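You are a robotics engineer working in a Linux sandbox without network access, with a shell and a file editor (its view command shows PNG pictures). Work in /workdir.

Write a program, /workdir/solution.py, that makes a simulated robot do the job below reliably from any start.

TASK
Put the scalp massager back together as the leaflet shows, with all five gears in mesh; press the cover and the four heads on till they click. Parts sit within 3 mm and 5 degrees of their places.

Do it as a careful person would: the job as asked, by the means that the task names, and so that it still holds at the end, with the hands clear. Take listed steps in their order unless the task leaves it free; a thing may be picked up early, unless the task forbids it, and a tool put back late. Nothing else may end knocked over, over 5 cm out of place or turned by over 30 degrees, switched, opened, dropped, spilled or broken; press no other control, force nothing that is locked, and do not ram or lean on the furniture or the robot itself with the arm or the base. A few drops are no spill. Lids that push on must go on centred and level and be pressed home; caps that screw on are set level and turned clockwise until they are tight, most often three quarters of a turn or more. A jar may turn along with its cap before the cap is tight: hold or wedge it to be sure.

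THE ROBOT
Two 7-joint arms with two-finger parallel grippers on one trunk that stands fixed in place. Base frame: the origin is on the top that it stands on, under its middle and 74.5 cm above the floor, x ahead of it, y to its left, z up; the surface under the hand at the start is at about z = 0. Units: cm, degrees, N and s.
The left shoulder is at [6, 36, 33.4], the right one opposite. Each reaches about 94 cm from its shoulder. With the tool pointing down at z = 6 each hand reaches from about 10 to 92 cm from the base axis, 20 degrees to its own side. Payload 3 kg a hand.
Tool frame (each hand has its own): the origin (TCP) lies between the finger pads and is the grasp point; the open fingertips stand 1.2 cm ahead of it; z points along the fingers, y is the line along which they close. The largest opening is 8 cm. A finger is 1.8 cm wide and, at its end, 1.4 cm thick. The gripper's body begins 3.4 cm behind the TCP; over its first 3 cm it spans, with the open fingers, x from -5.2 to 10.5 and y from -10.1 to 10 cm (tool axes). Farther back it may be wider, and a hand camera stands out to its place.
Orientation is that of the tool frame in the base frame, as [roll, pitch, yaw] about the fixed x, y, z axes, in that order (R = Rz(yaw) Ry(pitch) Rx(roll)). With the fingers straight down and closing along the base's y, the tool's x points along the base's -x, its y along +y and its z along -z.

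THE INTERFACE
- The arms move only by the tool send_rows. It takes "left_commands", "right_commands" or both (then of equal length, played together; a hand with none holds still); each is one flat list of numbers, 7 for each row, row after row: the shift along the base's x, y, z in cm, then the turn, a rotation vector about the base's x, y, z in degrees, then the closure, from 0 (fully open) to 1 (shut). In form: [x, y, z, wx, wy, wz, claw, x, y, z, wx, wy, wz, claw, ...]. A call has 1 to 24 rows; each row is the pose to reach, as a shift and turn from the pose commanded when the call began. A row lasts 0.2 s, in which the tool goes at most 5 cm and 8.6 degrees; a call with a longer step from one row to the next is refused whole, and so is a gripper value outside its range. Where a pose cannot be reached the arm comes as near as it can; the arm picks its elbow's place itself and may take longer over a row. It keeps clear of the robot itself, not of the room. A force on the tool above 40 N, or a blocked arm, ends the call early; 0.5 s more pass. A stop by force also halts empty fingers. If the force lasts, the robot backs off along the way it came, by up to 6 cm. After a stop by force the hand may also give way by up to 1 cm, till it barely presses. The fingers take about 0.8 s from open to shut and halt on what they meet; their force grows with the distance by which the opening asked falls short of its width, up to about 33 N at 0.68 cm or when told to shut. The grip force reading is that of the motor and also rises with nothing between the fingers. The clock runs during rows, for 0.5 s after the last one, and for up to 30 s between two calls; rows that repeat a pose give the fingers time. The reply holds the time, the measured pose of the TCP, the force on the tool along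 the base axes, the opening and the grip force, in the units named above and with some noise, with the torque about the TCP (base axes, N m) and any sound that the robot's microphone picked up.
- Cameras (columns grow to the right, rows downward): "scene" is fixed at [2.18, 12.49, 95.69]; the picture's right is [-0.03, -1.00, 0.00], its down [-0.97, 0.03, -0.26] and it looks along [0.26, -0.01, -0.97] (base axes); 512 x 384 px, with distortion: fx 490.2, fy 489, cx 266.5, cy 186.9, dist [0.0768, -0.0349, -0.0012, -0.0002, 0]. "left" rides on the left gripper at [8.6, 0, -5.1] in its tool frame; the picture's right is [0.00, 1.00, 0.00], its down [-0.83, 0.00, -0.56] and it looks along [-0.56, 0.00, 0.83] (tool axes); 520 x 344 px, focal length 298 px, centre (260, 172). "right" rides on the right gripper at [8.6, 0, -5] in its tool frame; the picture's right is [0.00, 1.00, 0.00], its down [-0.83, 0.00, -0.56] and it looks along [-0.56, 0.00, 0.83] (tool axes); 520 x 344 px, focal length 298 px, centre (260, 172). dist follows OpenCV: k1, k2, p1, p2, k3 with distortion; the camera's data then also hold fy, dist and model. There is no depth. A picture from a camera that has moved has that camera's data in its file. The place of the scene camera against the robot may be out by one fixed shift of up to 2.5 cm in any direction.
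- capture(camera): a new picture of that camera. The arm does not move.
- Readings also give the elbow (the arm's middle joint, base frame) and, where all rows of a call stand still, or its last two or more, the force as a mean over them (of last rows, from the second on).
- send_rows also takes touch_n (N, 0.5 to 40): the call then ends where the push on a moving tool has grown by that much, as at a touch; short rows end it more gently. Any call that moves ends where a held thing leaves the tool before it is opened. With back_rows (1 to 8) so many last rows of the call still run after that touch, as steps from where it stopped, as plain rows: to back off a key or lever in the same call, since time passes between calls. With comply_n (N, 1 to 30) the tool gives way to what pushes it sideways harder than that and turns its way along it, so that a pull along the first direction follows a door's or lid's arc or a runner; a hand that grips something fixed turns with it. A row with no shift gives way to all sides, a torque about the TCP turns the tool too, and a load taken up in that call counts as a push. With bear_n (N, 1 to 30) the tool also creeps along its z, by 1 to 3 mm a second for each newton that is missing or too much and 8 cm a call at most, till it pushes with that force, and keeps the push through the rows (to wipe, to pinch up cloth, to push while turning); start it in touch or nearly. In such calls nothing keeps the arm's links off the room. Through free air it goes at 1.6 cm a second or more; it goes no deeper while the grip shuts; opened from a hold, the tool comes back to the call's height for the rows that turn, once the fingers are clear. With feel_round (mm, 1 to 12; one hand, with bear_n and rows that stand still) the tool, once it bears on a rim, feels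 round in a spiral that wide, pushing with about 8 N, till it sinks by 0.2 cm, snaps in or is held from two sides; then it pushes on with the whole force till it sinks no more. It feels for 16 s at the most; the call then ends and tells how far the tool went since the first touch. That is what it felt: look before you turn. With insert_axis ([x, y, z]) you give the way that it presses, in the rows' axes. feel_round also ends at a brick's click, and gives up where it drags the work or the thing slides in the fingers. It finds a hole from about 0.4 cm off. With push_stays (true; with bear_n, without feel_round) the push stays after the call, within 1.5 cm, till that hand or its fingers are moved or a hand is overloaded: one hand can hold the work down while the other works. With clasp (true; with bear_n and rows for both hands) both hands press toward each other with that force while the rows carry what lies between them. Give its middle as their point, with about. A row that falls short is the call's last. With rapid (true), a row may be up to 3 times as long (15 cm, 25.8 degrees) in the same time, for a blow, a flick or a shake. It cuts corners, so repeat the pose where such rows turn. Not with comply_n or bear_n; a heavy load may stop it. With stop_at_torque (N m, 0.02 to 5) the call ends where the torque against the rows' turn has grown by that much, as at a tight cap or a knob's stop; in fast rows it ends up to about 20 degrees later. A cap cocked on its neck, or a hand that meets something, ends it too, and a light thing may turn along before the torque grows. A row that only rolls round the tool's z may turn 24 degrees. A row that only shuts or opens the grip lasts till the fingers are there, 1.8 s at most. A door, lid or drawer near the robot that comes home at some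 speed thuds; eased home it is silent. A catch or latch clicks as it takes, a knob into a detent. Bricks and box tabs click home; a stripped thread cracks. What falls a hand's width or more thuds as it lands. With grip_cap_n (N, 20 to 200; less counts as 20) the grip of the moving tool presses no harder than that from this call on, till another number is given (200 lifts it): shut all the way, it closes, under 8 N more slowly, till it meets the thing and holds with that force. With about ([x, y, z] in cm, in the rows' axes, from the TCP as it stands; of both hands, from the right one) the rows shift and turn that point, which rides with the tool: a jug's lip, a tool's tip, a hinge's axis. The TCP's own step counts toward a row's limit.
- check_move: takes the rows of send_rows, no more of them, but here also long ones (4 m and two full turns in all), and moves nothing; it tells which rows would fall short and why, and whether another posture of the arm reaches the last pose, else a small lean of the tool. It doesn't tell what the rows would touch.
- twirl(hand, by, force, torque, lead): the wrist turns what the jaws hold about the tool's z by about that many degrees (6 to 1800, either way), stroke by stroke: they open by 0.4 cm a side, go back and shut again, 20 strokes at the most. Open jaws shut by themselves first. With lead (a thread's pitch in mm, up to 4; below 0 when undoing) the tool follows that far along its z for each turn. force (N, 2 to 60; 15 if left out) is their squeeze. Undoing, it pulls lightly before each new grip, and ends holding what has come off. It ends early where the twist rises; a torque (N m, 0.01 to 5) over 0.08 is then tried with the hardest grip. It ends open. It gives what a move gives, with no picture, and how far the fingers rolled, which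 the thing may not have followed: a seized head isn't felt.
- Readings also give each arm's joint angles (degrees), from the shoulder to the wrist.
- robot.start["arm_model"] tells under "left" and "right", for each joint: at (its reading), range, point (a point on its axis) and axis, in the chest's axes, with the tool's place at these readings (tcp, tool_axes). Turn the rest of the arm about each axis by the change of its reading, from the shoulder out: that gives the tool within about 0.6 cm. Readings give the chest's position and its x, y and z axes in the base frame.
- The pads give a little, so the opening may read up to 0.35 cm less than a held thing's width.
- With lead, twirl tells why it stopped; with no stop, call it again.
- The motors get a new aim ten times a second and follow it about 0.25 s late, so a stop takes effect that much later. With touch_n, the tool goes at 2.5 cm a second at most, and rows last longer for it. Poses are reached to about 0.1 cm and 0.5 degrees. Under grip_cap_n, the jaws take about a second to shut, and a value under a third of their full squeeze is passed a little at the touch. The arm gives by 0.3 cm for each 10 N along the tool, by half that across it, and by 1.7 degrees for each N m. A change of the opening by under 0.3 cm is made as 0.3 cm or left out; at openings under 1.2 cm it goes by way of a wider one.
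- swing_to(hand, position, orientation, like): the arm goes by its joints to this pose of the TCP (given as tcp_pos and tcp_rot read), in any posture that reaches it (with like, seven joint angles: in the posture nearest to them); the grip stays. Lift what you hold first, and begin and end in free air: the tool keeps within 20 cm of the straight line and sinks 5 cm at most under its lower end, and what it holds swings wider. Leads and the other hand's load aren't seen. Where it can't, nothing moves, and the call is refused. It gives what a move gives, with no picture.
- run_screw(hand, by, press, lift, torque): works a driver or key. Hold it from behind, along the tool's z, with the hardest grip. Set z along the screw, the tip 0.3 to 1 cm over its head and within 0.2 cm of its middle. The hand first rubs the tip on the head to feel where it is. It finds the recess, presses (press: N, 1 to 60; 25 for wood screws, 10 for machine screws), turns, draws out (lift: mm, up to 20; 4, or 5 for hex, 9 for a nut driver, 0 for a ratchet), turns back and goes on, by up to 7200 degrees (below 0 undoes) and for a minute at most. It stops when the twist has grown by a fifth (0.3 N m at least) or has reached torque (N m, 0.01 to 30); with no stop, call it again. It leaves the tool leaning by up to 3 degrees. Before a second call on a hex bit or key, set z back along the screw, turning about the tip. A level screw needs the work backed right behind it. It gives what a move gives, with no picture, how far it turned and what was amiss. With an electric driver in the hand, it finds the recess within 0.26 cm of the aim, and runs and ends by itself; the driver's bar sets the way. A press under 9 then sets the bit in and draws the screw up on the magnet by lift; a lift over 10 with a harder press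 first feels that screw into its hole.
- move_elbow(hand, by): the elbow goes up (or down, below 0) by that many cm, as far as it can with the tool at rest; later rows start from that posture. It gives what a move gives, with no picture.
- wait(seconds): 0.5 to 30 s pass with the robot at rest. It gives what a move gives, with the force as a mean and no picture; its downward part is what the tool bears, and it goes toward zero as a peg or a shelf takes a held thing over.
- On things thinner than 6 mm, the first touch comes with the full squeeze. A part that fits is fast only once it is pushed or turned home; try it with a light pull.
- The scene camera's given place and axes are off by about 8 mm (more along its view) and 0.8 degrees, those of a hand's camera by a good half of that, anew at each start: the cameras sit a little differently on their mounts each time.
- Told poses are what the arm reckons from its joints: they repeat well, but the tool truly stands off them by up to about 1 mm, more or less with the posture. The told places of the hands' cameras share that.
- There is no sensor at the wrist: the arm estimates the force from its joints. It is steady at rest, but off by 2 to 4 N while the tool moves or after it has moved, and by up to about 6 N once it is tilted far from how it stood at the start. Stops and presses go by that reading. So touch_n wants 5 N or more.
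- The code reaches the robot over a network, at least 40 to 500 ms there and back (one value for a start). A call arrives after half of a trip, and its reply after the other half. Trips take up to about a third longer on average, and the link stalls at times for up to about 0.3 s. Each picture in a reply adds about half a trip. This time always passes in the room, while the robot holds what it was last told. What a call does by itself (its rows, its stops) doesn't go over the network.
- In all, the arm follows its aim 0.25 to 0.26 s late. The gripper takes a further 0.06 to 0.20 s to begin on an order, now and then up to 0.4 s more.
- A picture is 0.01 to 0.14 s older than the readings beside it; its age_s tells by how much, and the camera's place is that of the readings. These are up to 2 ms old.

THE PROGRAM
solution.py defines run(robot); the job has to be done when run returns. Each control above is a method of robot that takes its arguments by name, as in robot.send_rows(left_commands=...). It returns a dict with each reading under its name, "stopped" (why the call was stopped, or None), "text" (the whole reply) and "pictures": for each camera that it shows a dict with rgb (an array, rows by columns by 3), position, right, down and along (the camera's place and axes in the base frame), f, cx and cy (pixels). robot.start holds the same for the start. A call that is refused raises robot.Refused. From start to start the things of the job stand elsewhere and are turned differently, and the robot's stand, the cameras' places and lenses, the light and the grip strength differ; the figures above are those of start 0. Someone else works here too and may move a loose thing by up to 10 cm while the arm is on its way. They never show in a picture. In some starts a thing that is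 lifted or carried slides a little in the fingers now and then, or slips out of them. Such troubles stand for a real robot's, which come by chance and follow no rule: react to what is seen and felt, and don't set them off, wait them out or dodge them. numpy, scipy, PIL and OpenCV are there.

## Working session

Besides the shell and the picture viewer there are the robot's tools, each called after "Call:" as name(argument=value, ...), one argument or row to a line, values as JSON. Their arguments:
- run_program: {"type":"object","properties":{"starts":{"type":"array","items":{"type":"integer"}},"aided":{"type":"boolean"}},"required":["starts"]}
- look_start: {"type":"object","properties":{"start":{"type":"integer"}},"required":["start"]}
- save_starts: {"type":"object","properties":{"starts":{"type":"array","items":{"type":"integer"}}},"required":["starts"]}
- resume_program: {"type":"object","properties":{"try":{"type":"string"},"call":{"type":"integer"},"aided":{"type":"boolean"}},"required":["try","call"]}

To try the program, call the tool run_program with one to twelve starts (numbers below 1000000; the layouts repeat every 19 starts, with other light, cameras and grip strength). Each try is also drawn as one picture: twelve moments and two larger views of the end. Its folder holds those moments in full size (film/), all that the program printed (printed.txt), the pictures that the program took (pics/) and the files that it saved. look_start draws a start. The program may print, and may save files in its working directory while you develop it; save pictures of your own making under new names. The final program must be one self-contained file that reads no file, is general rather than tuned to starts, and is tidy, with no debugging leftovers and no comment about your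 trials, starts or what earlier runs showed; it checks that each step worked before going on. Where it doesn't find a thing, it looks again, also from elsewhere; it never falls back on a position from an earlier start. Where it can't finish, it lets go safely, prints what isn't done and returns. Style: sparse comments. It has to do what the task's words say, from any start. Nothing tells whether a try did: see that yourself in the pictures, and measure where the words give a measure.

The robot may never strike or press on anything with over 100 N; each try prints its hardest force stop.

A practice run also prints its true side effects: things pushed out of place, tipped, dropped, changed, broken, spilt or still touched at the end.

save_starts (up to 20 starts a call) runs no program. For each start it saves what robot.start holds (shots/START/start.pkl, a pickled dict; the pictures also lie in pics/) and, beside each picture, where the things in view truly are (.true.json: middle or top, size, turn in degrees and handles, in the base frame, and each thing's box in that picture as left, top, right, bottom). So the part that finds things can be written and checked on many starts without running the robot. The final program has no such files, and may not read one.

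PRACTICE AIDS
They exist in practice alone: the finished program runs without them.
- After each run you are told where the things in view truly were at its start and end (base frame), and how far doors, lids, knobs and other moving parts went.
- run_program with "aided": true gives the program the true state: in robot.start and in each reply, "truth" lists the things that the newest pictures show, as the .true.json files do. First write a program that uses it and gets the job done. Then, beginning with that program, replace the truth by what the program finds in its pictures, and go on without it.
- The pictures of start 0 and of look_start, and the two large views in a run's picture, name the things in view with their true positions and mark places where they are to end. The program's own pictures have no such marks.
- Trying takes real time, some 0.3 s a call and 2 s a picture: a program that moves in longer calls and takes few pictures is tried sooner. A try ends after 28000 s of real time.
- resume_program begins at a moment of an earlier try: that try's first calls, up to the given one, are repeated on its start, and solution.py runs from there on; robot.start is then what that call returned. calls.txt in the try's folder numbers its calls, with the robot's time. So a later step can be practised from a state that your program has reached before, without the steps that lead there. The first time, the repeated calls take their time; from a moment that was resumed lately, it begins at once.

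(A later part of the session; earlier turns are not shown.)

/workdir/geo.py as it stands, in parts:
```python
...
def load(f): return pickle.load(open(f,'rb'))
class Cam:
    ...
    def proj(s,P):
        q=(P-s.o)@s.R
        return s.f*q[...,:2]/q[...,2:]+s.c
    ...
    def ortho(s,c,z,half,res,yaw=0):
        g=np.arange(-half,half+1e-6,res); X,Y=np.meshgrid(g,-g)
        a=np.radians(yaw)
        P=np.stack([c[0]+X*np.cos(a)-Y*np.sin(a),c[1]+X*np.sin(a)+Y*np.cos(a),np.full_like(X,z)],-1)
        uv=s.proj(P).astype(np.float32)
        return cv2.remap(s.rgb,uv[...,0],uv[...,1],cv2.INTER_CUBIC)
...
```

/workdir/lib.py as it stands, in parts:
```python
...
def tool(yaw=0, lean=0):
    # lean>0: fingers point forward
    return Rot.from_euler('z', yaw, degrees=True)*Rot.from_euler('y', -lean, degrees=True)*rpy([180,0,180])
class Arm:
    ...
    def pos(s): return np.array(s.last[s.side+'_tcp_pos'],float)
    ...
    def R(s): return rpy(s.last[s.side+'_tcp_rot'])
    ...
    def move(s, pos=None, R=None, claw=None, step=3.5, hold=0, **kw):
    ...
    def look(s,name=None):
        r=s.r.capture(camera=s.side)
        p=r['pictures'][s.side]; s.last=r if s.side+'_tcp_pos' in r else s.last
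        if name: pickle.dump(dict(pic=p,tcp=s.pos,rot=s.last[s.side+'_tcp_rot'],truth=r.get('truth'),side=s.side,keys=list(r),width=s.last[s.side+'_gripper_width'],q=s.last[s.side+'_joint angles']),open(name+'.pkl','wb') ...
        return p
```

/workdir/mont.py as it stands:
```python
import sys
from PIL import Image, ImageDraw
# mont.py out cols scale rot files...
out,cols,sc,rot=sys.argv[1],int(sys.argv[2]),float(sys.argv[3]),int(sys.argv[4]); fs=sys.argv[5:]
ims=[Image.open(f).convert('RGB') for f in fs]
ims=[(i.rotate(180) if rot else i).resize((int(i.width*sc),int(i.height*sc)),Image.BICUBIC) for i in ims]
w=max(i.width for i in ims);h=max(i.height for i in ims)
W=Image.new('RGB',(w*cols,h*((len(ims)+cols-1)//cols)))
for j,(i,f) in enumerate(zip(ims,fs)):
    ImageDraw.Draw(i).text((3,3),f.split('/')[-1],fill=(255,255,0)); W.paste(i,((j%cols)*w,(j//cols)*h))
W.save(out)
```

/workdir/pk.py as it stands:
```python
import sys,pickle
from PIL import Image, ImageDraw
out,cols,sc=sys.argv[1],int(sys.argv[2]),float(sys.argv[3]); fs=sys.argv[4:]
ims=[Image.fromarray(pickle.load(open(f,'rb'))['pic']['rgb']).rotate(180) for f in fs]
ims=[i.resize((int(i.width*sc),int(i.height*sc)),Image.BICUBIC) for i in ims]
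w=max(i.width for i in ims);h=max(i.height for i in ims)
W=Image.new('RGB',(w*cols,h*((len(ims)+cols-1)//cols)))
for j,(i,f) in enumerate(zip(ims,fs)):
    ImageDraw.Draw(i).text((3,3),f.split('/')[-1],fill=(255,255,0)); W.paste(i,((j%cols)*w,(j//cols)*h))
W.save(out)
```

View /workdir/pics/v1.png

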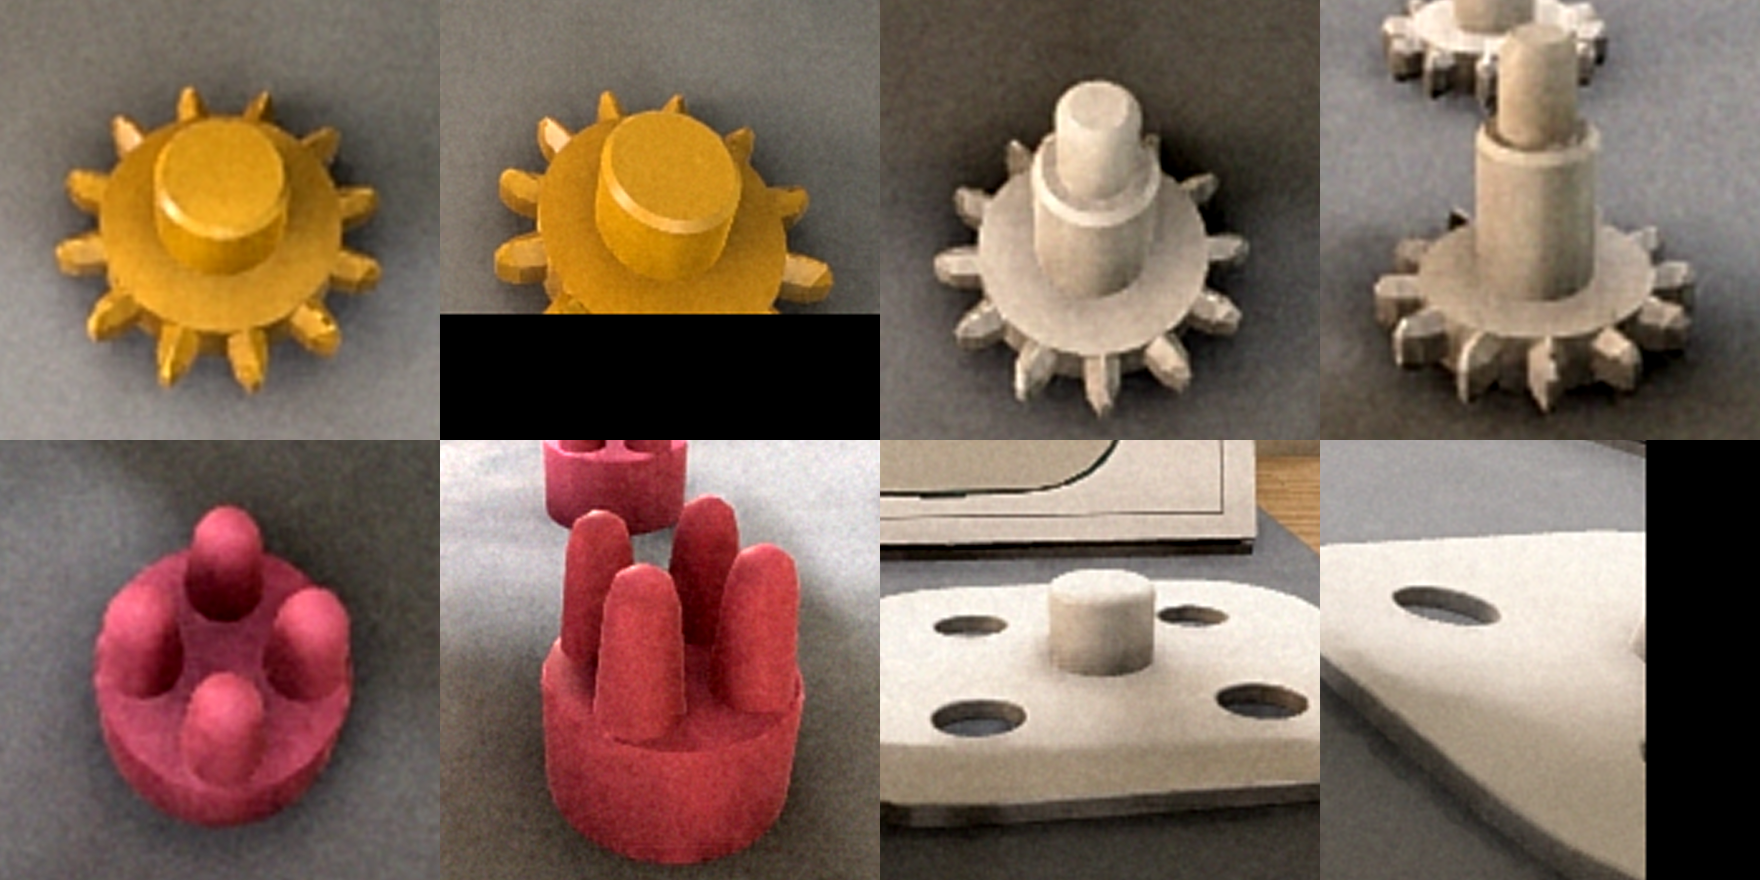

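```bash
cd /workdir; cat > shape.py <<'EOF'
import numpy as np, cv2
from scipy.spatial import ConvexHull
from scipy.ndimage import map_coordinates
from scipy.spatial.transform import Rotation as Rot
def Rz(a): return Rot.from_euler('z',a,degrees=True).as_matrix()
def ring(r,z,x=0,y=0,n=32,power=2):
    t=np.arange(n)*2*np.pi/n
    k=r/(np.abs(np.cos(t))**power+np.abs(np.sin(t))**power)**(1/power)
    return np.stack([x+k*np.cos(t),y+k*np.sin(t),np.full(n,float(z))],1)
def lathe(profile,**kw): return np.vstack([ring(r,z,**kw) for r,z in profile])
class Solid:
    def __init__(s,pts,crease=40):
        h=ConvexHull(pts); eq=h.equations
        s.planes=np.unique(np.round(eq,6),axis=0)
        E=[]
        for i,(sim,nb) in enumerate(zip(h.simplices,h.neighbors)):
            for k,j in enumerate(nb):
                if i<j and eq[i,:3]@eq[j,:3]<.99999: E.append((sim[(k+1)%3],sim[(k+2)%3],i,j))
        E=np.array(E); s.a,s.b,s.p,s.q=pts[E[:,0]],pts[E[:,1]],eq[E[:,2]],eq[E[:,3]]
        s.sharp=(s.p[:,:3]*s.q[:,:3]).sum(1)<np.cos(np.radians(crease))
    def edges(s,eye):
        f,g=s.p[:,:3]@eye+s.p[:,3]>0,s.q[:,:3]@eye+s.q[:,3]>0
        k=(f!=g)|(f&g&s.sharp)
        return s.a[k],s.b[k]
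    def hides(s,P,eye,grow=-.01):
        d0=P@s.planes[:,:3].T+s.planes[:,3]-grow; d1=s.planes[:,:3]@eye+s.planes[:,3]-grow
        t=d0/(d0-d1+1e-12)
        lo=np.where((d0>0)&(d1<=0),t,0).max(1); hi=np.where((d0<=0)&(d1>0),t,1).min(1)
        return (lo<hi)&~((d0>0)&(d1>0)).any(1)
class Shape:
    def __init__(s,solids,wires=()): s.solids=solids; s.wires=wires
    def contour(s,eye,step=.08):
        E=[b.edges(eye) for b in s.solids]+[(w,np.roll(w,-1,0)) for w in s.wires]
        a=np.vstack([e[0] for e in E]); d=np.vstack([e[1] for e in E])-a
        L=np.linalg.norm(d,axis=1); C=np.cumsum(L); t=np.arange(step/2,C[-1],step); i=np.searchsorted(C,t)
        P=a[i]+d[i]*(1-(C[i]-t)/L[i])[:,None]; T=d[i]/L[i,None]
        k=np.ones(len(P),bool)
        for b in s.solids: k[k]=~b.hides(P[k],eye)
        return P[k],T[k]
def teeth(r=1.8,w0=.19,w1=.08,h=.6,roof=.16,rm=1.55,wm=.17,tip=.1):
    p=np.array([[x,sg*y,z] for x,y in ((1.2,w0),(rm,wm),(r,w1)) for sg in (1,-1) for z in (roof,h-roof)]+[[x,0,z] for x in (1.2,r-tip) for z in (0.01,h-.01)])
    return [Solid(p@Rz(30*k).T,crease=180) for k in range(12)]
def motor(rd=1.3,h=.6,rh=.7,top=1.7,ch=.08,**kw):
    return Shape([Solid(lathe([(rd,0),(rd,h)])),Solid(lathe([(rh,h),(rh,top-ch),(rh-ch,top)]),crease=50)]+teeth(h=h,**kw),[ring(rh+.005,h+.005)])
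def shaft(rd=1.3,h=.6,rs=.6,sh=2.4,rp=.4,top=3.5,ch=.08,cp=.12,**kw):
    return Shape([Solid(lathe([(rd,0),(rd,h)])),Solid(lathe([(rs,h),(rs,sh-ch),(rs-ch,sh)]),crease=50),Solid(lathe([(rp,sh),(rp,top-cp),(rp-cp,top)]),crease=50)]+teeth(h=h,**kw))
def head(r=1.3,h=1.25,d=.8,r0=.43,r1=.35,top=2.85,cap=.35):
    prof=[(r0,h)]+[(r1*np.cos(a)+1e-3,top-cap+cap*np.sin(a)) for a in np.radians([0,30,60,85])]
    return Shape([Solid(lathe([(r,0),(r,h)]))]+[Solid(lathe(prof,x=x,y=y,n=20),crease=180) for x,y in ((d,0),(0,d),(-d,0),(0,-d))])
def cover(a=5.1,z0=.3,z1=.6,rk=.9,top=1.8,rh=.75,ch=.15,d=2.263,b=5.1):
    return Shape([Solid(lathe([(a,z0),(b,z1)],n=80,power=4),crease=180),Solid(lathe([(rk,z1),(rk,top-ch),(rk-ch,top)]),crease=50)],[ring(rh,z1+.005,x,y) for x in (d,-d) for y in (d,-d)])
def grads(rgb,sig=.7):
    lin=cv2.GaussianBlur((rgb.astype(np.float32)/255)**2.2,(0,0),sig)
    m=cv2.GaussianBlur(lin,(0,0),2.5); m=.5*m+.5*m.mean(2,keepdims=True)+.015
    return cv2.Sobel(lin,-1,1,0,ksize=1)/m/2,cv2.Sobel(lin,-1,0,1,ksize=1)/m/2
def project(cam,shape,pos,R,step=.08):
    P,T=shape.contour((cam.o-pos)@R,step); W=P@R.T+pos
    uv=cam.proj(W); t=cam.proj(W+.01*T@R.T)-uv; t/=np.linalg.norm(t,axis=1)[:,None]+1e-9
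    return P,uv,np.stack([t[:,1],-t[:,0]],1)
def resp(G,uv,n):
    uv=uv.astype(np.float32)[None]
    gx,gy=[cv2.remap(g,uv[...,0],uv[...,1],cv2.INTER_CUBIC)[0] for g in G]
    return np.linalg.norm(gx*n[:,:1]+gy*n[:,1:],axis=1)
def overlay(cam,uvs,size=440,pad=12):
    uv=np.vstack(uvs); c=(uv.min(0)+uv.max(0))/2; k=(uv.max(0)-uv.min(0)).max()/2+pad
    g=np.linspace(k,-k,size); X,Y=np.meshgrid(g+c[0],g+c[1])
    im=cv2.remap(cam.rgb,X.astype(np.float32),Y.astype(np.float32),cv2.INTER_CUBIC).astype(float)
    lo,hi=np.percentile(im,[.5,99.8]); im=np.clip((im-lo)/(hi-lo+1)*255,0,255).astype(np.uint8)
    for u,col in zip(uvs,[(0,255,0),(0,120,255),(255,255,0),(255,0,255)]*3):
        for p in (k-(u-c))/(2*k)*(size-1): cv2.circle(im,(int(round(p[0])),int(round(p[1]))),1,col,-1)
    return im
EOF
cat > g3.py <<'EOF'
import sys,inspect
from geo import *
import shape as S
from scipy.optimize import minimize
np.set_printoptions(suppress=True,linewidth=200,precision=3)
name=sys.argv[1]
cfg=dict(motor=(S.motor,dict(rd=1.3,h=.6,rh=.7,top=1.7,r=1.8,w0=.19,wm=.17,w1=.08,roof=.16,tip=.1),[(0,(22,26.3,-79),(13,14,12)),(2,(28.6,26.4,-83),(13,14,12))]),
 shaft=(S.shaft,dict(rd=1.3,h=.6,rs=.6,sh=2.4,rp=.4,top=3.5,cp=.12),[(0,(29.9,27.8,-86),(15,16,17)),(2,(36.6,27.4,-90),(15,16,17))]),
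 head=(S.head,dict(r=1.3,h=1.25,d=.8,r0=.43,r1=.35,top=2.85,cap=.35),[(0,(29.6,2.8,-46),(19,20,21,22)),(2,(34.7,2.4,-50),(19,20,21,22))]),
 cover=(S.cover,dict(a=5.1,b=5.1,z0=.3,z1=.6,rk=.9,top=1.8,rh=.75,d=2.263),[(0,(40.3,0,-82),(23,24,25)),(2,(45.2,-1,-86),(23,24,25))]))[name]
fn,par,sets=cfg
D=[]
for st,p0,ids in sets:
    cal=np.load(f'calb{st}.npy'); 
    for i in ids:
        c=Cam(load(f'runs/004_start{st}/r{i:02d}.pkl')['pic'],cal[:6])
        D.append([c,S.grads(c.rgb),np.array([p0[0]+(.08 if st==0 else 0),p0[1],p0[2]]),cal[9]-5.4])
def sc(sh,d,p):
    _,uv,n=S.project(d[0],sh,np.array([p[0],p[1],d[3]]),Rz(p[2]),.05); r=resp=S.resp(d[1],uv,n)
    return np.mean(r/(r+.15))
for it in range(5):
    sh=fn(**par)
    for d in D:
        if it==0:
            g=[d[2]+[x,y,0] for x in np.arange(-.15,.16,.05) for y in np.arange(-.15,.16,.05)]; d[2]=max(g,key=lambda p:sc(sh,d,p))
        d[2]=minimize(lambda p:-sc(sh,d,p),d[2],method='Nelder-Mead',options=dict(initial_simplex=d[2]+np.vstack([np.zeros(3),np.diag([.03,.03,1.5])]),maxfev=50)).x
    for k in par:
        vals=par[k]+np.array([-.16,-.1,-.05,-.02,0,.02,.05,.1,.16])*(1 if it<2 else .4)
        vals=vals[vals>.02]
        def tot(v):
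            s=fn(**{**par,k:v}); return sum(sc(s,d,d[2]) for d in D)
        par[k]=round(float(max(vals,key=tot)),3)
    print(par)
sh=fn(**par)
for d in D: print(d[2],round(sc(sh,d,d[2]),3))
ims=[S.overlay(d[0],[S.project(d[0],sh,np.array([*d[2][:2],d[3]]),Rz(d[2][2]),.1)[1]]) for d in D[:3]+D[-1:]]
cv2.imwrite(f'pics/fit_{name}.png',np.hstack(ims)[...,::-1])
EOF
export OMP_NUM_THREADS=1 OPENBLAS_NUM_THREADS=1; (python3 g3.py motor > l1; python3 g3.py head >> l1) & (python3 g3.py shaft >l2; python3 g3.py cover >>l2); wait; cat l1 l2; python3 mont.py pics/v1.png 1 1 0 pics/fit_{motor,shaft,head,cover}.png
```

```text
{'rd': 1.35, 'h': 0.65, 'rh': 0.7, 'top': 1.65, 'r': 1.8, 'w0': 0.21, 'wm': 0.15, 'w1': 0.08, 'roof': 0.16, 'tip': 0.05}
{'rd': 1.35, 'h': 0.67, 'rh': 0.7, 'top': 1.65, 'r': 1.8, 'w0': 0.26, 'wm': 0.1, 'w1': 0.08, 'roof': 0.18, 'tip': 0.05}
{'rd': 1.35, 'h': 0.67, 'rh': 0.7, 'top': 1.65, 'r': 1.8, 'w0': 0.26, 'wm': 0.14, 'w1': 0.08, 'roof': 0.16, 'tip': 0.05}
{'rd': 1.35, 'h': 0.67, 'rh': 0.7, 'top': 1.65, 'r': 1.8, 'w0': 0.26, 'wm': 0.1, 'w1': 0.08, 'roof': 0.16, 'tip': 0.05}
{'rd': 1.35, 'h': 0.67, 'rh': 0.7, 'top': 1.65, 'r': 1.8, 'w0': 0.26, 'wm': 0.08, 'w1': 0.08, 'roof': 0.16, 'tip': 0.05}
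[ 22.078  26.295 -79.187] 0.7
[ 22.117  26.311 -79.188] 0.702
[ 22.036  26.364 -79.319] 0.677
[ 28.623  26.358 -82.616] 0.687
[ 28.643  26.33  -82.977] 0.642
[ 28.6    26.421 -83.136] 0.673
{'r': 1.32, 'h': 1.3, 'd': 0.82, 'r0': 0.41, 'r1': 0.33, 'top': 2.87, 'cap': 0.4}
{'r': 1.32, 'h': 1.3, 'd': 0.82, 'r0': 0.41, 'r1': 0.33, 'top': 2.87, 'cap': 0.4}
{'r': 1.32, 'h': 1.308, 'd': 0.812, 'r0': 0.41, 'r1': 0.33, 'top': 2.862, 'cap': 0.4}
{'r': 1.32, 'h': 1.308, 'd': 0.812, 'r0': 0.418, 'r1': 0.33, 'top': 2.862, 'cap': 0.408}
{'r': 1.32, 'h': 1.308, 'd': 0.812, 'r0': 0.418, 'r1': 0.33, 'top': 2.862, 'cap': 0.408}
[ 29.638   2.837 -46.231] 0.646
[ 29.655   2.861 -46.617] 0.615
[ 29.65    3.077 -46.9  ] 0.714
[ 29.654   2.802 -46.328] 0.675
[ 34.708   2.468 -49.332] 0.61
[ 34.677   2.484 -49.213] 0.616
[ 34.681   2.668 -49.034] 0.722
[ 34.728   2.424 -49.541] 0.639
{'rd': 1.35, 'h': 0.65, 'rs': 0.65, 'sh': 2.42, 'rp': 0.4, 'top': 3.48, 'cp': 0.1}
{'rd': 1.35, 'h': 0.65, 'rs': 0.65, 'sh': 2.42, 'rp': 0.4, 'top': 3.48, 'cp': 0.1}
{'rd': 1.35, 'h': 0.658, 'rs': 0.658, 'sh': 2.42, 'rp': 0.4, 'top': 3.48, 'cp': 0.1}
{'rd': 1.35, 'h': 0.658, 'rs': 0.658, 'sh': 2.42, 'rp': 0.4, 'top': 3.48, 'cp': 0.1}
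{'rd': 1.35, 'h': 0.658, 'rs': 0.658, 'sh': 2.42, 'rp': 0.4, 'top': 3.48, 'cp': 0.1}
[ 29.998  27.863 -86.371] 0.711
[ 30.045  27.83  -86.353] 0.736
[ 30.136  27.843 -86.465] 0.632
[ 36.634  27.419 -89.771] 0.649
[ 36.67   27.391 -89.64 ] 0.702
[ 36.78   27.406 -89.734] 0.651
{'a': 5.05, 'b': 5.05, 'z0': 0.46, 'z1': 0.58, 'rk': 0.92, 'top': 1.96, 'rh': 0.73, 'd': 2.263}
{'a': 5.0, 'b': 5.05, 'z0': 0.46, 'z1': 0.56, 'rk': 0.94, 'top': 1.96, 'rh': 0.73, 'd': 2.263}
{'a': 4.992, 'b': 5.058, 'z0': 0.468, 'z1': 0.552, 'rk': 0.932, 'top': 1.96, 'rh': 0.73, 'd': 2.271}
{'a': 4.992, 'b': 5.066, 'z0': 0.476, 'z1': 0.544, 'rk': 0.932, 'top': 1.98, 'rh': 0.73, 'd': 2.271}
{'a': 4.992, 'b': 5.066, 'z0': 0.476, 'z1': 0.544, 'rk': 0.932, 'top': 1.98, 'rh': 0.73, 'd': 2.271}
[ 40.223   0.022 -82.074] 0.79
[ 40.243  -0.013 -81.951] 0.785
[ 40.112  -0.001 -82.372] 0.786
[ 45.136  -1.028 -85.685] 0.794
[ 45.16   -1.091 -85.698] 0.789
[ 44.98   -1.066 -85.915] 0.761
```

View /workdir/pics/v1.png

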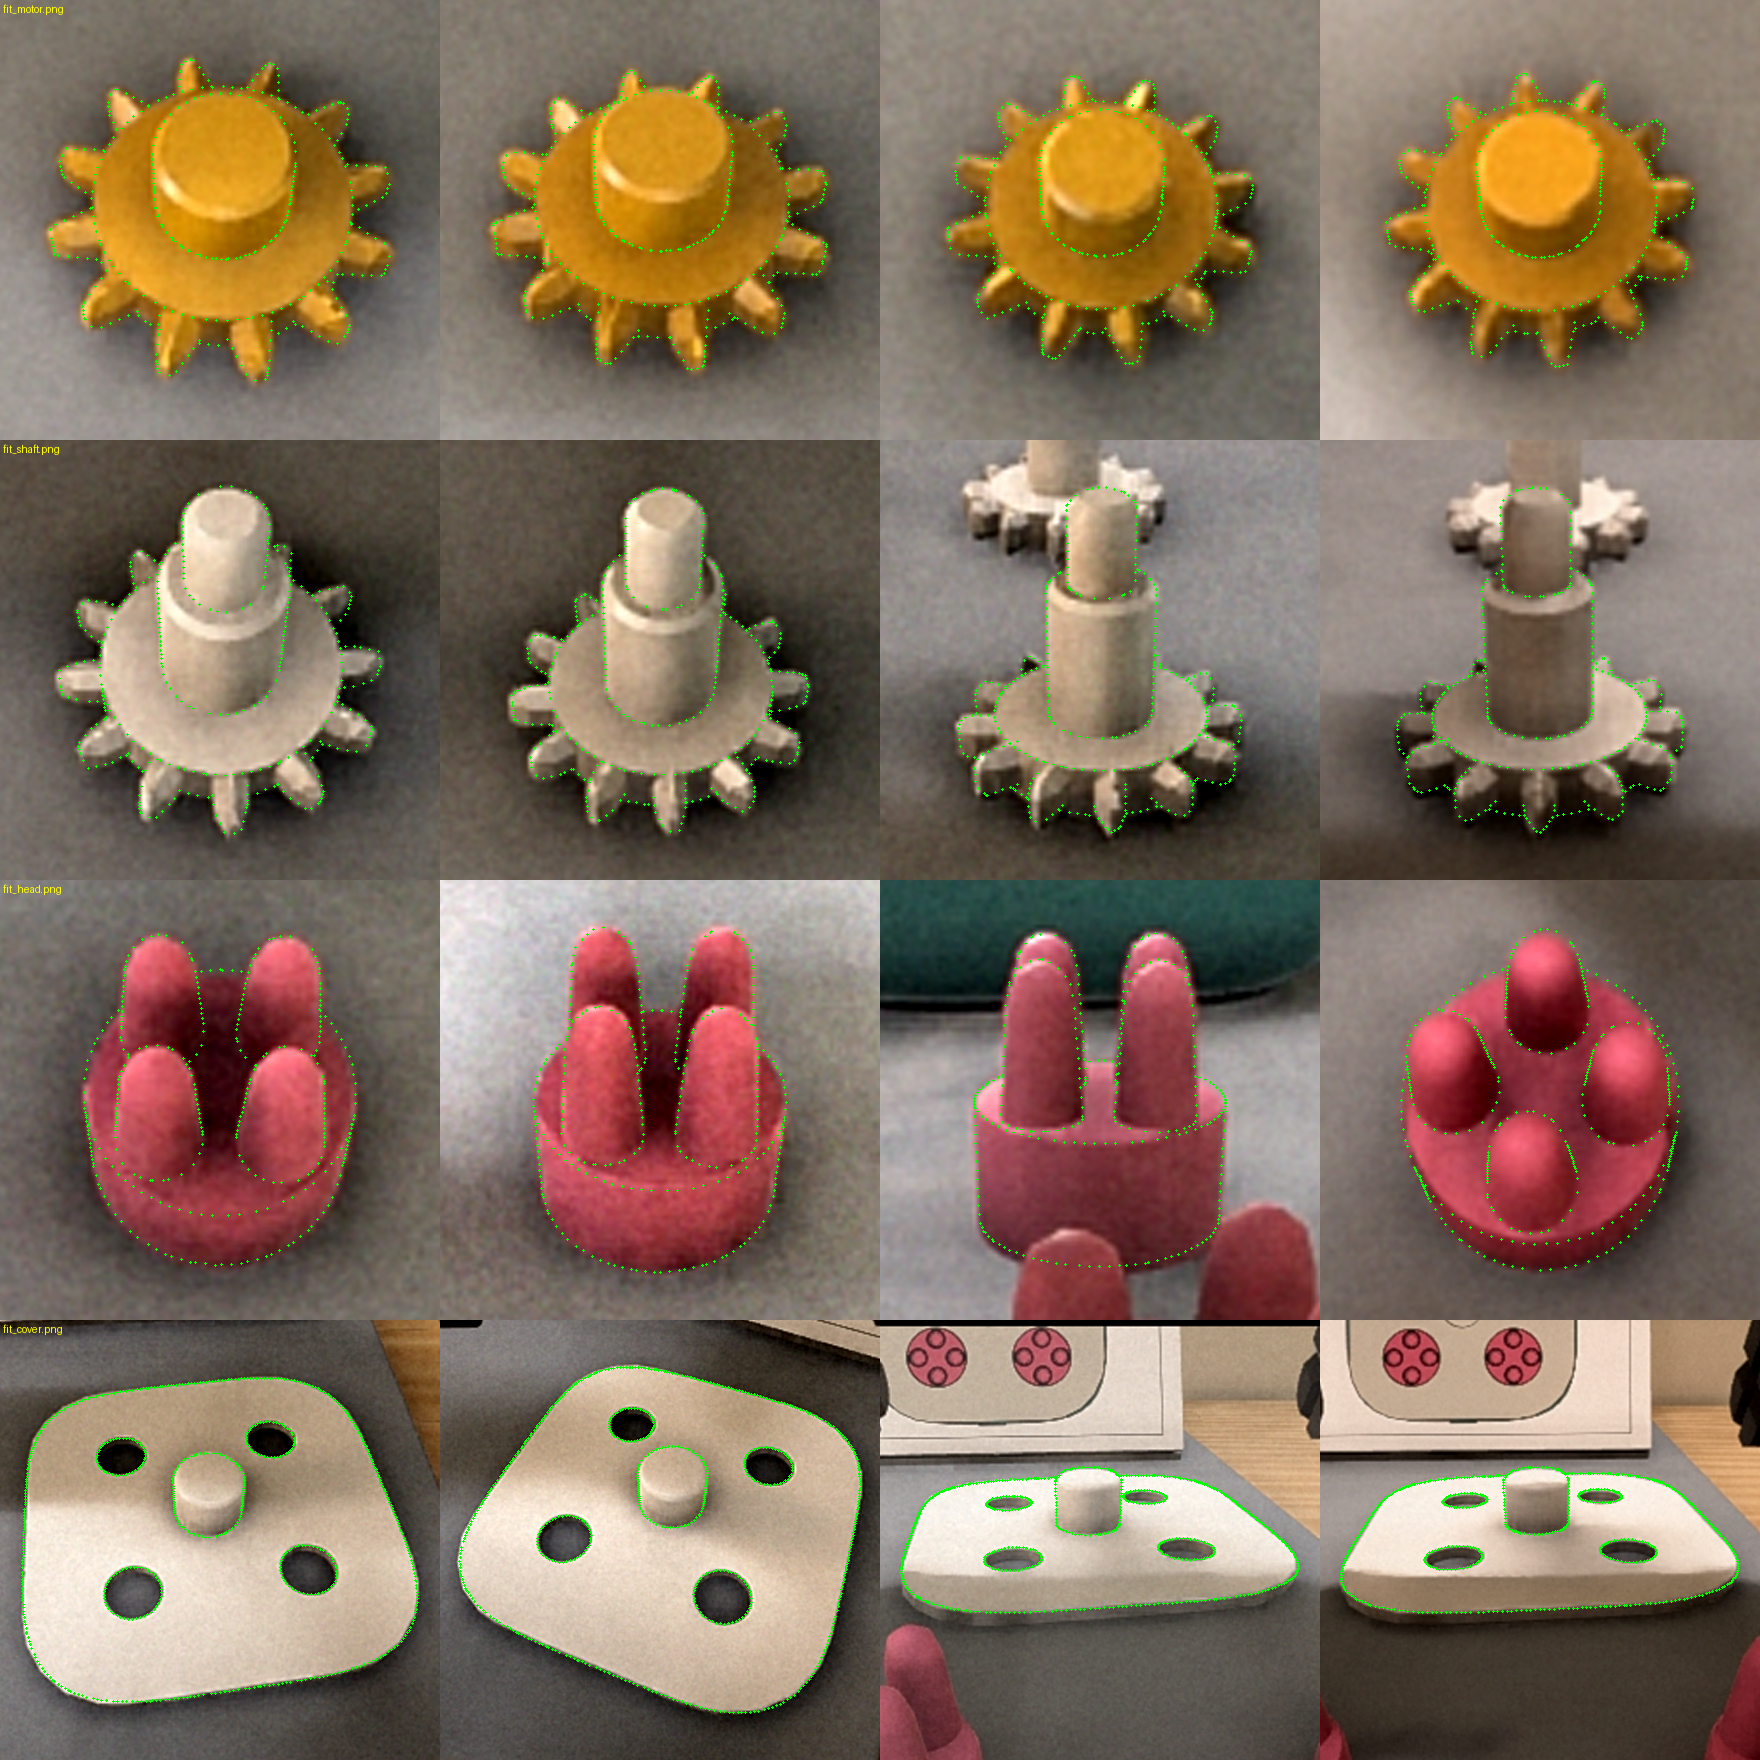

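```bash
cd /workdir; cat > g4.py <<'EOF'
import sys
from geo import *
import shape as S
from scipy.optimize import minimize
np.set_printoptions(suppress=True,linewidth=200,precision=3)
name=sys.argv[1]
TT=dict(w0=.2,wm=.15,w1=.07,roof=.16,tip=.05)
cfg=dict(motor=(S.motor,dict(rd=1.35,h=.65,rh=.7,top=1.65,**TT),[(0,(22.07,26.3,-79),(13,14,12,17)),(2,(28.62,26.36,-83),(13,14,12))],('h','top','rd','rh')),
 shaft=(S.shaft,dict(rd=1.35,h=.65,rs=.65,sh=2.42,rp=.4,top=3.5,cp=.1,**TT),[(0,(29.97,27.85,-86.3),(15,16,17,12,13,14)),(2,(36.6,27.4,-90),(15,16,17,12,13,14))],('h','sh','top','cp')),
 head=(S.head,dict(r=1.32,h=1.3,d=.81,r0=.42,r1=.33,top=2.85,cap=.4),[(0,(29.63,2.82,-46),(19,20,21,22)),(2,(34.7,2.43,-49.5),(19,20,21,22))],('h','top','r','d')),
 cover=(S.cover,dict(a=5.06,b=5.06,z0=.45,z1=.5,rk=.92,top=1.85,rh=.73,d=2.263),[(0,(40.27,0,-82),(23,24,25)),(2,(45.2,-1.05,-85.7),(23,24,25))],('top','b','rk','rh')))[name]
fn,par,sets,free=cfg
D=[]
for st,p0,ids in sets:
    cal=np.load(f'calb{st}.npy'); cs=[Cam(load(f'runs/004_start{st}/r{i:02d}.pkl')['pic'],cal[:6]) for i in ids]
    D.append([[(c,S.grads(c.rgb,1.0)) for c in cs],np.array([*p0,cal[9]-5.4])])
def sc(sh,d,p):
    t=0
    for c,G in d[0]:
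        _,uv,n=S.project(c,sh,p[[0,1,3]],Rz(p[2]),.05); r=S.resp(G,uv,n); t+=np.mean(r/(r+.15))
    return t/len(d[0])
for it in range(3):
    sh=fn(**par)
    for d in D:
        d[1]=minimize(lambda p:-sc(sh,d,p),d[1],method='Nelder-Mead',options=dict(initial_simplex=d[1]+np.vstack([np.zeros(4),np.diag([.03,.03,1,.05])]),maxfev=80)).x
    for k in free:
        vals=par[k]+np.array([-.1,-.05,-.02,0,.02,.05,.1])
        par[k]=round(float(max(vals,key=lambda v:sum(sc(fn(**{**par,k:v}),d,d[1]) for d in D))),3)
print(name,par,[d[1] for d in D])
if name=='cover':
    c=D[0][0][1][0]; p=D[0][1]; a=c.ortho(p[:2],p[3]+.5,5.5,.0125,p[2])
    cv2.polylines(a,[np.int32(S.ring(5.06,0,n=200,power=4)[:,:2]/.0125+440)],True,(0,255,0),1); cv2.imwrite('pics/v1.png',a[...,::-1])
EOF
export OMP_NUM_THREADS=1 OPENBLAS_NUM_THREADS=1; (python3 g4.py motor > l1; python3 g4.py head >> l1) & (python3 g4.py shaft >l2; python3 g4.py cover >>l2); wait; cat l1 l2
```

```text
motor {'rd': 1.33, 'h': 0.65, 'rh': 0.7, 'top': 1.62, 'w0': 0.2, 'wm': 0.15, 'w1': 0.07, 'roof': 0.16, 'tip': 0.05} [array([ 22.007,  26.315, -79.459,   1.113]), array([ 28.568,  26.349, -83.002,   1.041])]
head {'r': 1.3, 'h': 1.36, 'd': 0.81, 'r0': 0.42, 'r1': 0.33, 'top': 2.83, 'cap': 0.4} [array([ 29.642,   2.79 , -46.194,   1.039]), array([ 34.7  ,   2.405, -49.777,   0.987])]
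shaft {'rd': 1.35, 'h': 0.65, 'rs': 0.65, 'sh': 2.4, 'rp': 0.4, 'top': 3.45, 'cp': 0.12, 'w0': 0.2, 'wm': 0.15, 'w1': 0.07, 'roof': 0.16, 'tip': 0.05} [array([ 29.948,  27.852, -86.694,   1.079]), array([ 36.61 ,  27.393, -89.903,   0.986])]
cover {'a': 5.06, 'b': 5.1, 'z0': 0.45, 'z1': 0.5, 'rk': 0.94, 'top': 1.95, 'rh': 0.73, 'd': 2.263} [array([ 40.269,   0.008, -82.155,   0.936]), array([ 45.192,  -1.05 , -85.754,   0.858])]
```

View /workdir/pics/v1.png

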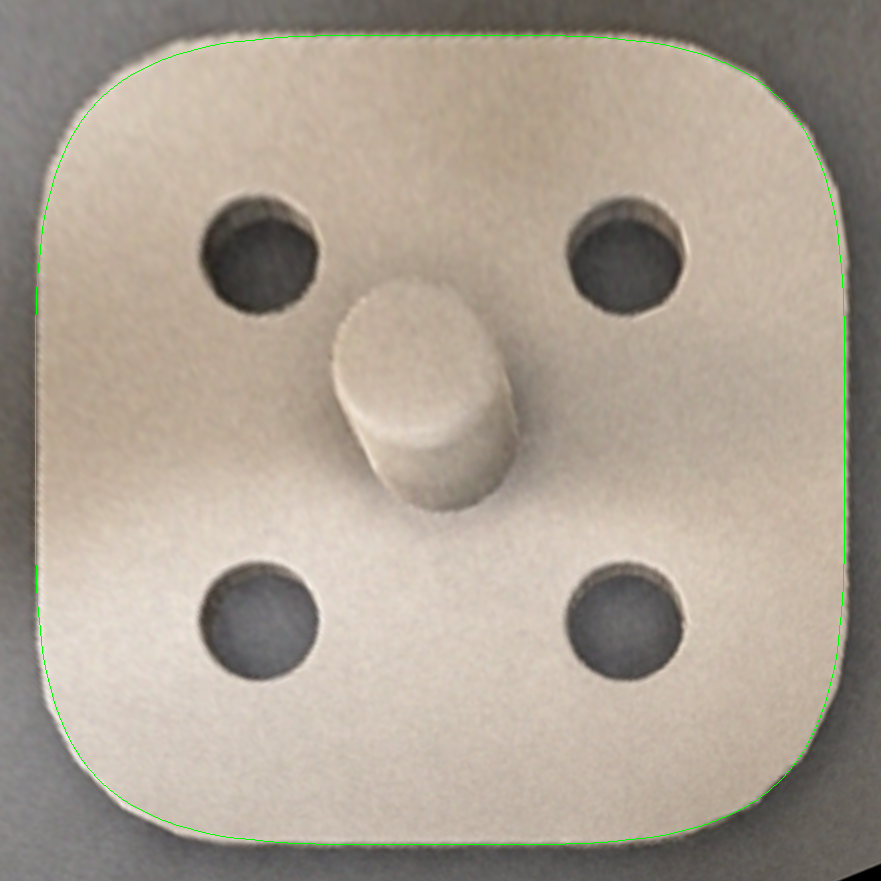

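```bash
cd /workdir; cat > solution.py <<'EOF'
import sys; sys.path.insert(0,'/workdir')
from lib import *
def show(A,tag):
    r=A.last; s=A.side
    print(tag,r[s+'_tcp_pos'],r[s+'_tcp_rot'],'F',r[s+'_contact_force'],'w',r[s+'_gripper_width'],r[s+'_grasp_force'],r['stopped'],[l for l in r['text'].split('\n') if 'sound' in l or 'hear' in l])
def run(robot):
    L=Arm(robot,'left'); R=Arm(robot,'right')
    T=robot.start['truth']
    get=lambda n:[np.array(t['centre']) for t in T if t['name']==n]
    L.move([L.pos[0],L.pos[1],34]); L.move([38,50,34],tool())
    R.move([R.pos[0],R.pos[1],34]); R.move([36,-5,34],tool())
    L.move([34,33,27],tool(-90,45),hold=2)
    for name,P,yaw,z,w in (('m',get('motor gear')[0],-40,2.95,1.4),('s',get('shaft gear')[0],0,3.7,1.3),('h',get('massage head')[0],90,2.6,2.6),('c',get('gear cover')[0],0,2.8,1.85)):
        if name in 'ms': L.move([34,55,34])
        R.move([P[0],P[1],14],tool(yaw),claw=1-(w+1.6)/8,hold=2)
        R.move([P[0],P[1],z+1.5],hold=2); R.look(name+'0')
        R.move([P[0],P[1],z],hold=2,touch_n=8); show(R,'down'); R.look(name+'1')
        R.move(claw=1,hold=3); show(R,'shut'); R.look(name+'2')
        R.move([P[0],P[1],14],hold=2); show(R,'up'); R.look(name+'3')
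        R.move([34,12,20],tool(90)); R.move([34,16,24],tool(90,60))
        L.move([34,33,27],hold=2); L.look(name+'4'); 
        if name in 'ms': L.move([34,55,34])
        R.move([34,12,20],tool(90)); R.move([P[0],P[1],14],tool(yaw)); R.move([P[0],P[1],z+1]); R.look(name+'5'); R.move([P[0],P[1],z-.5],touch_n=6,step=.25); show(R,'put')
        R.move(claw=1-(w+1.6)/8,hold=3); R.move([P[0],P[1],14])
EOF
```

```text
(no output)
```

Call:
run_program(
  starts=[2],
  aided=true,
)

```text
start 2: the program ran to its end; ended at 144 s after 89 calls; force stops 0; side effects: none; picture: runs/005_start2/film.png
truly, at the start (base frame, cm): scalp massager middle [34.6, 14.9, 3.6], turned -90.0 degrees; motor gear middle [28.6, 26.4, 1.7], turned -83.0 degrees; shaft gear middle [36.6, 27.4, 2.7], turned -90.0 degrees; shaft gear middle [36.5, 34.9, 2.7], turned -79.0 degrees; shaft gear middle [44.1, 27.5, 2.7], turned -68.0 degrees; shaft gear middle [44.0, 35.0, 2.7], turned -57.0 degrees; gear cover middle [45.2, -1.0, 1.8], turned -86.0 degrees; massage head middle [27.7, 2.4, 2.3], turned -90.0 degrees; massage head middle [27.7, -4.6, 2.3], turned -70.0 degrees; massage head middle [34.7, 2.4, 2.3], turned -50.0 degrees; massage head middle [34.7, -4.6, 2.3], turned -30.0 degrees; leaflet middle [63.5, 15.1, 14.2], turned -90.0 degrees; work board middle [47.1, 15.0, 0.5], turned -90.0 degrees
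truly, at the end (base frame, cm): scalp massager middle [34.6, 14.9, 3.6], turned -90.0 degrees; motor gear middle [28.7, 26.4, 1.7], turned -83.0 degrees; shaft gear middle [36.5, 27.4, 2.7], turned -90.0 degrees; shaft gear middle [36.5, 34.9, 2.7], turned -79.0 degrees; shaft gear middle [44.1, 27.5, 2.7], turned -68.0 degrees; shaft gear middle [44.0, 35.0, 2.7], turned -57.0 degrees; gear cover middle [45.2, -1.0, 1.8], turned -86.0 degrees; massage head middle [28.5, 2.3, 2.3], turned -91.0 degrees; massage head middle [27.7, -4.6, 2.3], turned -70.0 degrees; massage head middle [34.7, 2.4, 2.3], turned -50.0 degrees; massage head middle [34.7, -4.6, 2.3], turned -30.0 degrees; work board middle [47.1, 15.0, 0.5], turned -90.0 degrees; leaflet middle [63.5, 15.1, 14.2], turned -90.0 degrees
ne []
up [28.6, 26.34, 14.02] [-179.8, -0.4, 140.1] F [0.2, 1.0, -0.3] w 1.3 31.0 None []
STOP stopped in row 7 (right hand): the force on the tool changed by as much as was asked; the commanded pose now lies on the row's line, as far along as the tool got
put [28.64, 26.45, 2.91] [180.0, 0.2, 139.9] F [0.9, 0.4, 0.4] w 1.3 30.9 stopped in row 7 (right hand): the force on the tool changed by as much as was asked; the commanded pose now lies on the row's line, as far along as the tool got []
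down [36.67, 27.44, 3.71] [-179.8, -0.2, -179.8] F [0.0, -1.3, 0.1] w 2.98 0.1 None []
shut [36.67, 27.43, 3.72] [-179.8, -0.2, -179.8] F [-0.2, -1.2, 0.3] w 1.18 30.8 None []
up [36.57, 27.34, 14.01] [-179.8, -0.2, -179.9] F [-0.7, 1.2, 0.1] w 1.18 31.0 None []
STOP stopped in row 7 (right hand): the force on the tool changed by as much as was asked; the commanded pose now lies on the row's line, as far along as the tool got
put [36.62, 27.4, 3.7] [-179.8, -0.2, 179.9] F [0.1, 0.3, 1.2] w 1.18 30.6 stopped in row 7 (right hand): the force on the tool changed by as much as was asked; the commanded pose now lies on the row's line, as far along as the tool got []
down [27.68, 2.46, 2.59] [-179.9, 0.0, -89.9] F [-0.6, 0.7, 0.4] w 4.19 0.1 None []
shut [27.68, 2.46, 2.6] [-180.0, 0.0, -89.9] F [-0.6, 0.8, 1.0] w 2.51 30.7 None []
up [27.68, 2.4, 13.97] [-179.9, 0.0, -89.9] F [0.0, 0.4, -0.8] w 2.51 30.6 None []
STOP stopped in row 6 (right hand): the force on the tool changed by as much as was asked; the commanded pose now lies on the row's line, as far along as the tool got
put [27.69, 2.39, 2.61] [-179.9, 0.2, -90.2] F [-0.5, -0.1, -0.1] w 2.51 30.5 stopped in row 6 (right hand): the force on the tool changed by as much as was asked; the commanded pose now lies on the row's line, as far along as the tool got []
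down [45.21, -0.99, 2.78] [-179.9, 0.0, -179.8] F [-0.4, -0.4, -0.5] w 3.41 0.0 None []
shut [45.22, -0.99, 2.79] [-179.9, 0.0, -179.8] F [-0.1, -0.4, -0.3] w 1.74 31.2 None []
up [45.14, -1.02, 14.01] [-179.9, 0.0, -179.8] F [0.0, -0.2, -0.1] w 1.74 30.8 None []
STOP stopped in row 7 (right hand): the force on the tool changed by as much as was asked; the commanded pose now lies on the row's line, as far along as the tool got
put [45.17, -0.98, 2.83] [-180.0, 0.0, 180.0] F [-0.6, 0.4, 0.0] w 1.74 31.1 stopped in row 7 (right hand): the force on the tool changed by as much as was asked; the commanded pose now lies on the row's line, as far along as the tool got []
```

```bash
cd /workdir; D=runs/005_start2; python3 pk.py pics/v1.png 4 0.9 $D/{m,s,h,c}{1,3,4,5}.pkl; python3 - <<'EOF'
from geo import *
ims=[]
for n in 'mshc':
    im=load(f'runs/005_start2/{n}4.pkl')['pic']['rgb'][::-1,::-1]
    k=40 if n!='c' else 95
    c=im[165-k:165+k,265-k:265+k].astype(float); lo,hi=np.percentile(c,[.5,99.8])
    ims.append(cv2.resize(np.clip((c-lo)/(hi-lo)*255,0,255).astype(np.uint8),(460,460),interpolation=cv2.INTER_CUBIC))
cv2.imwrite('pics/v2.png',np.hstack(ims)[...,::-1])
EOF
```

```text
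(no output)
```

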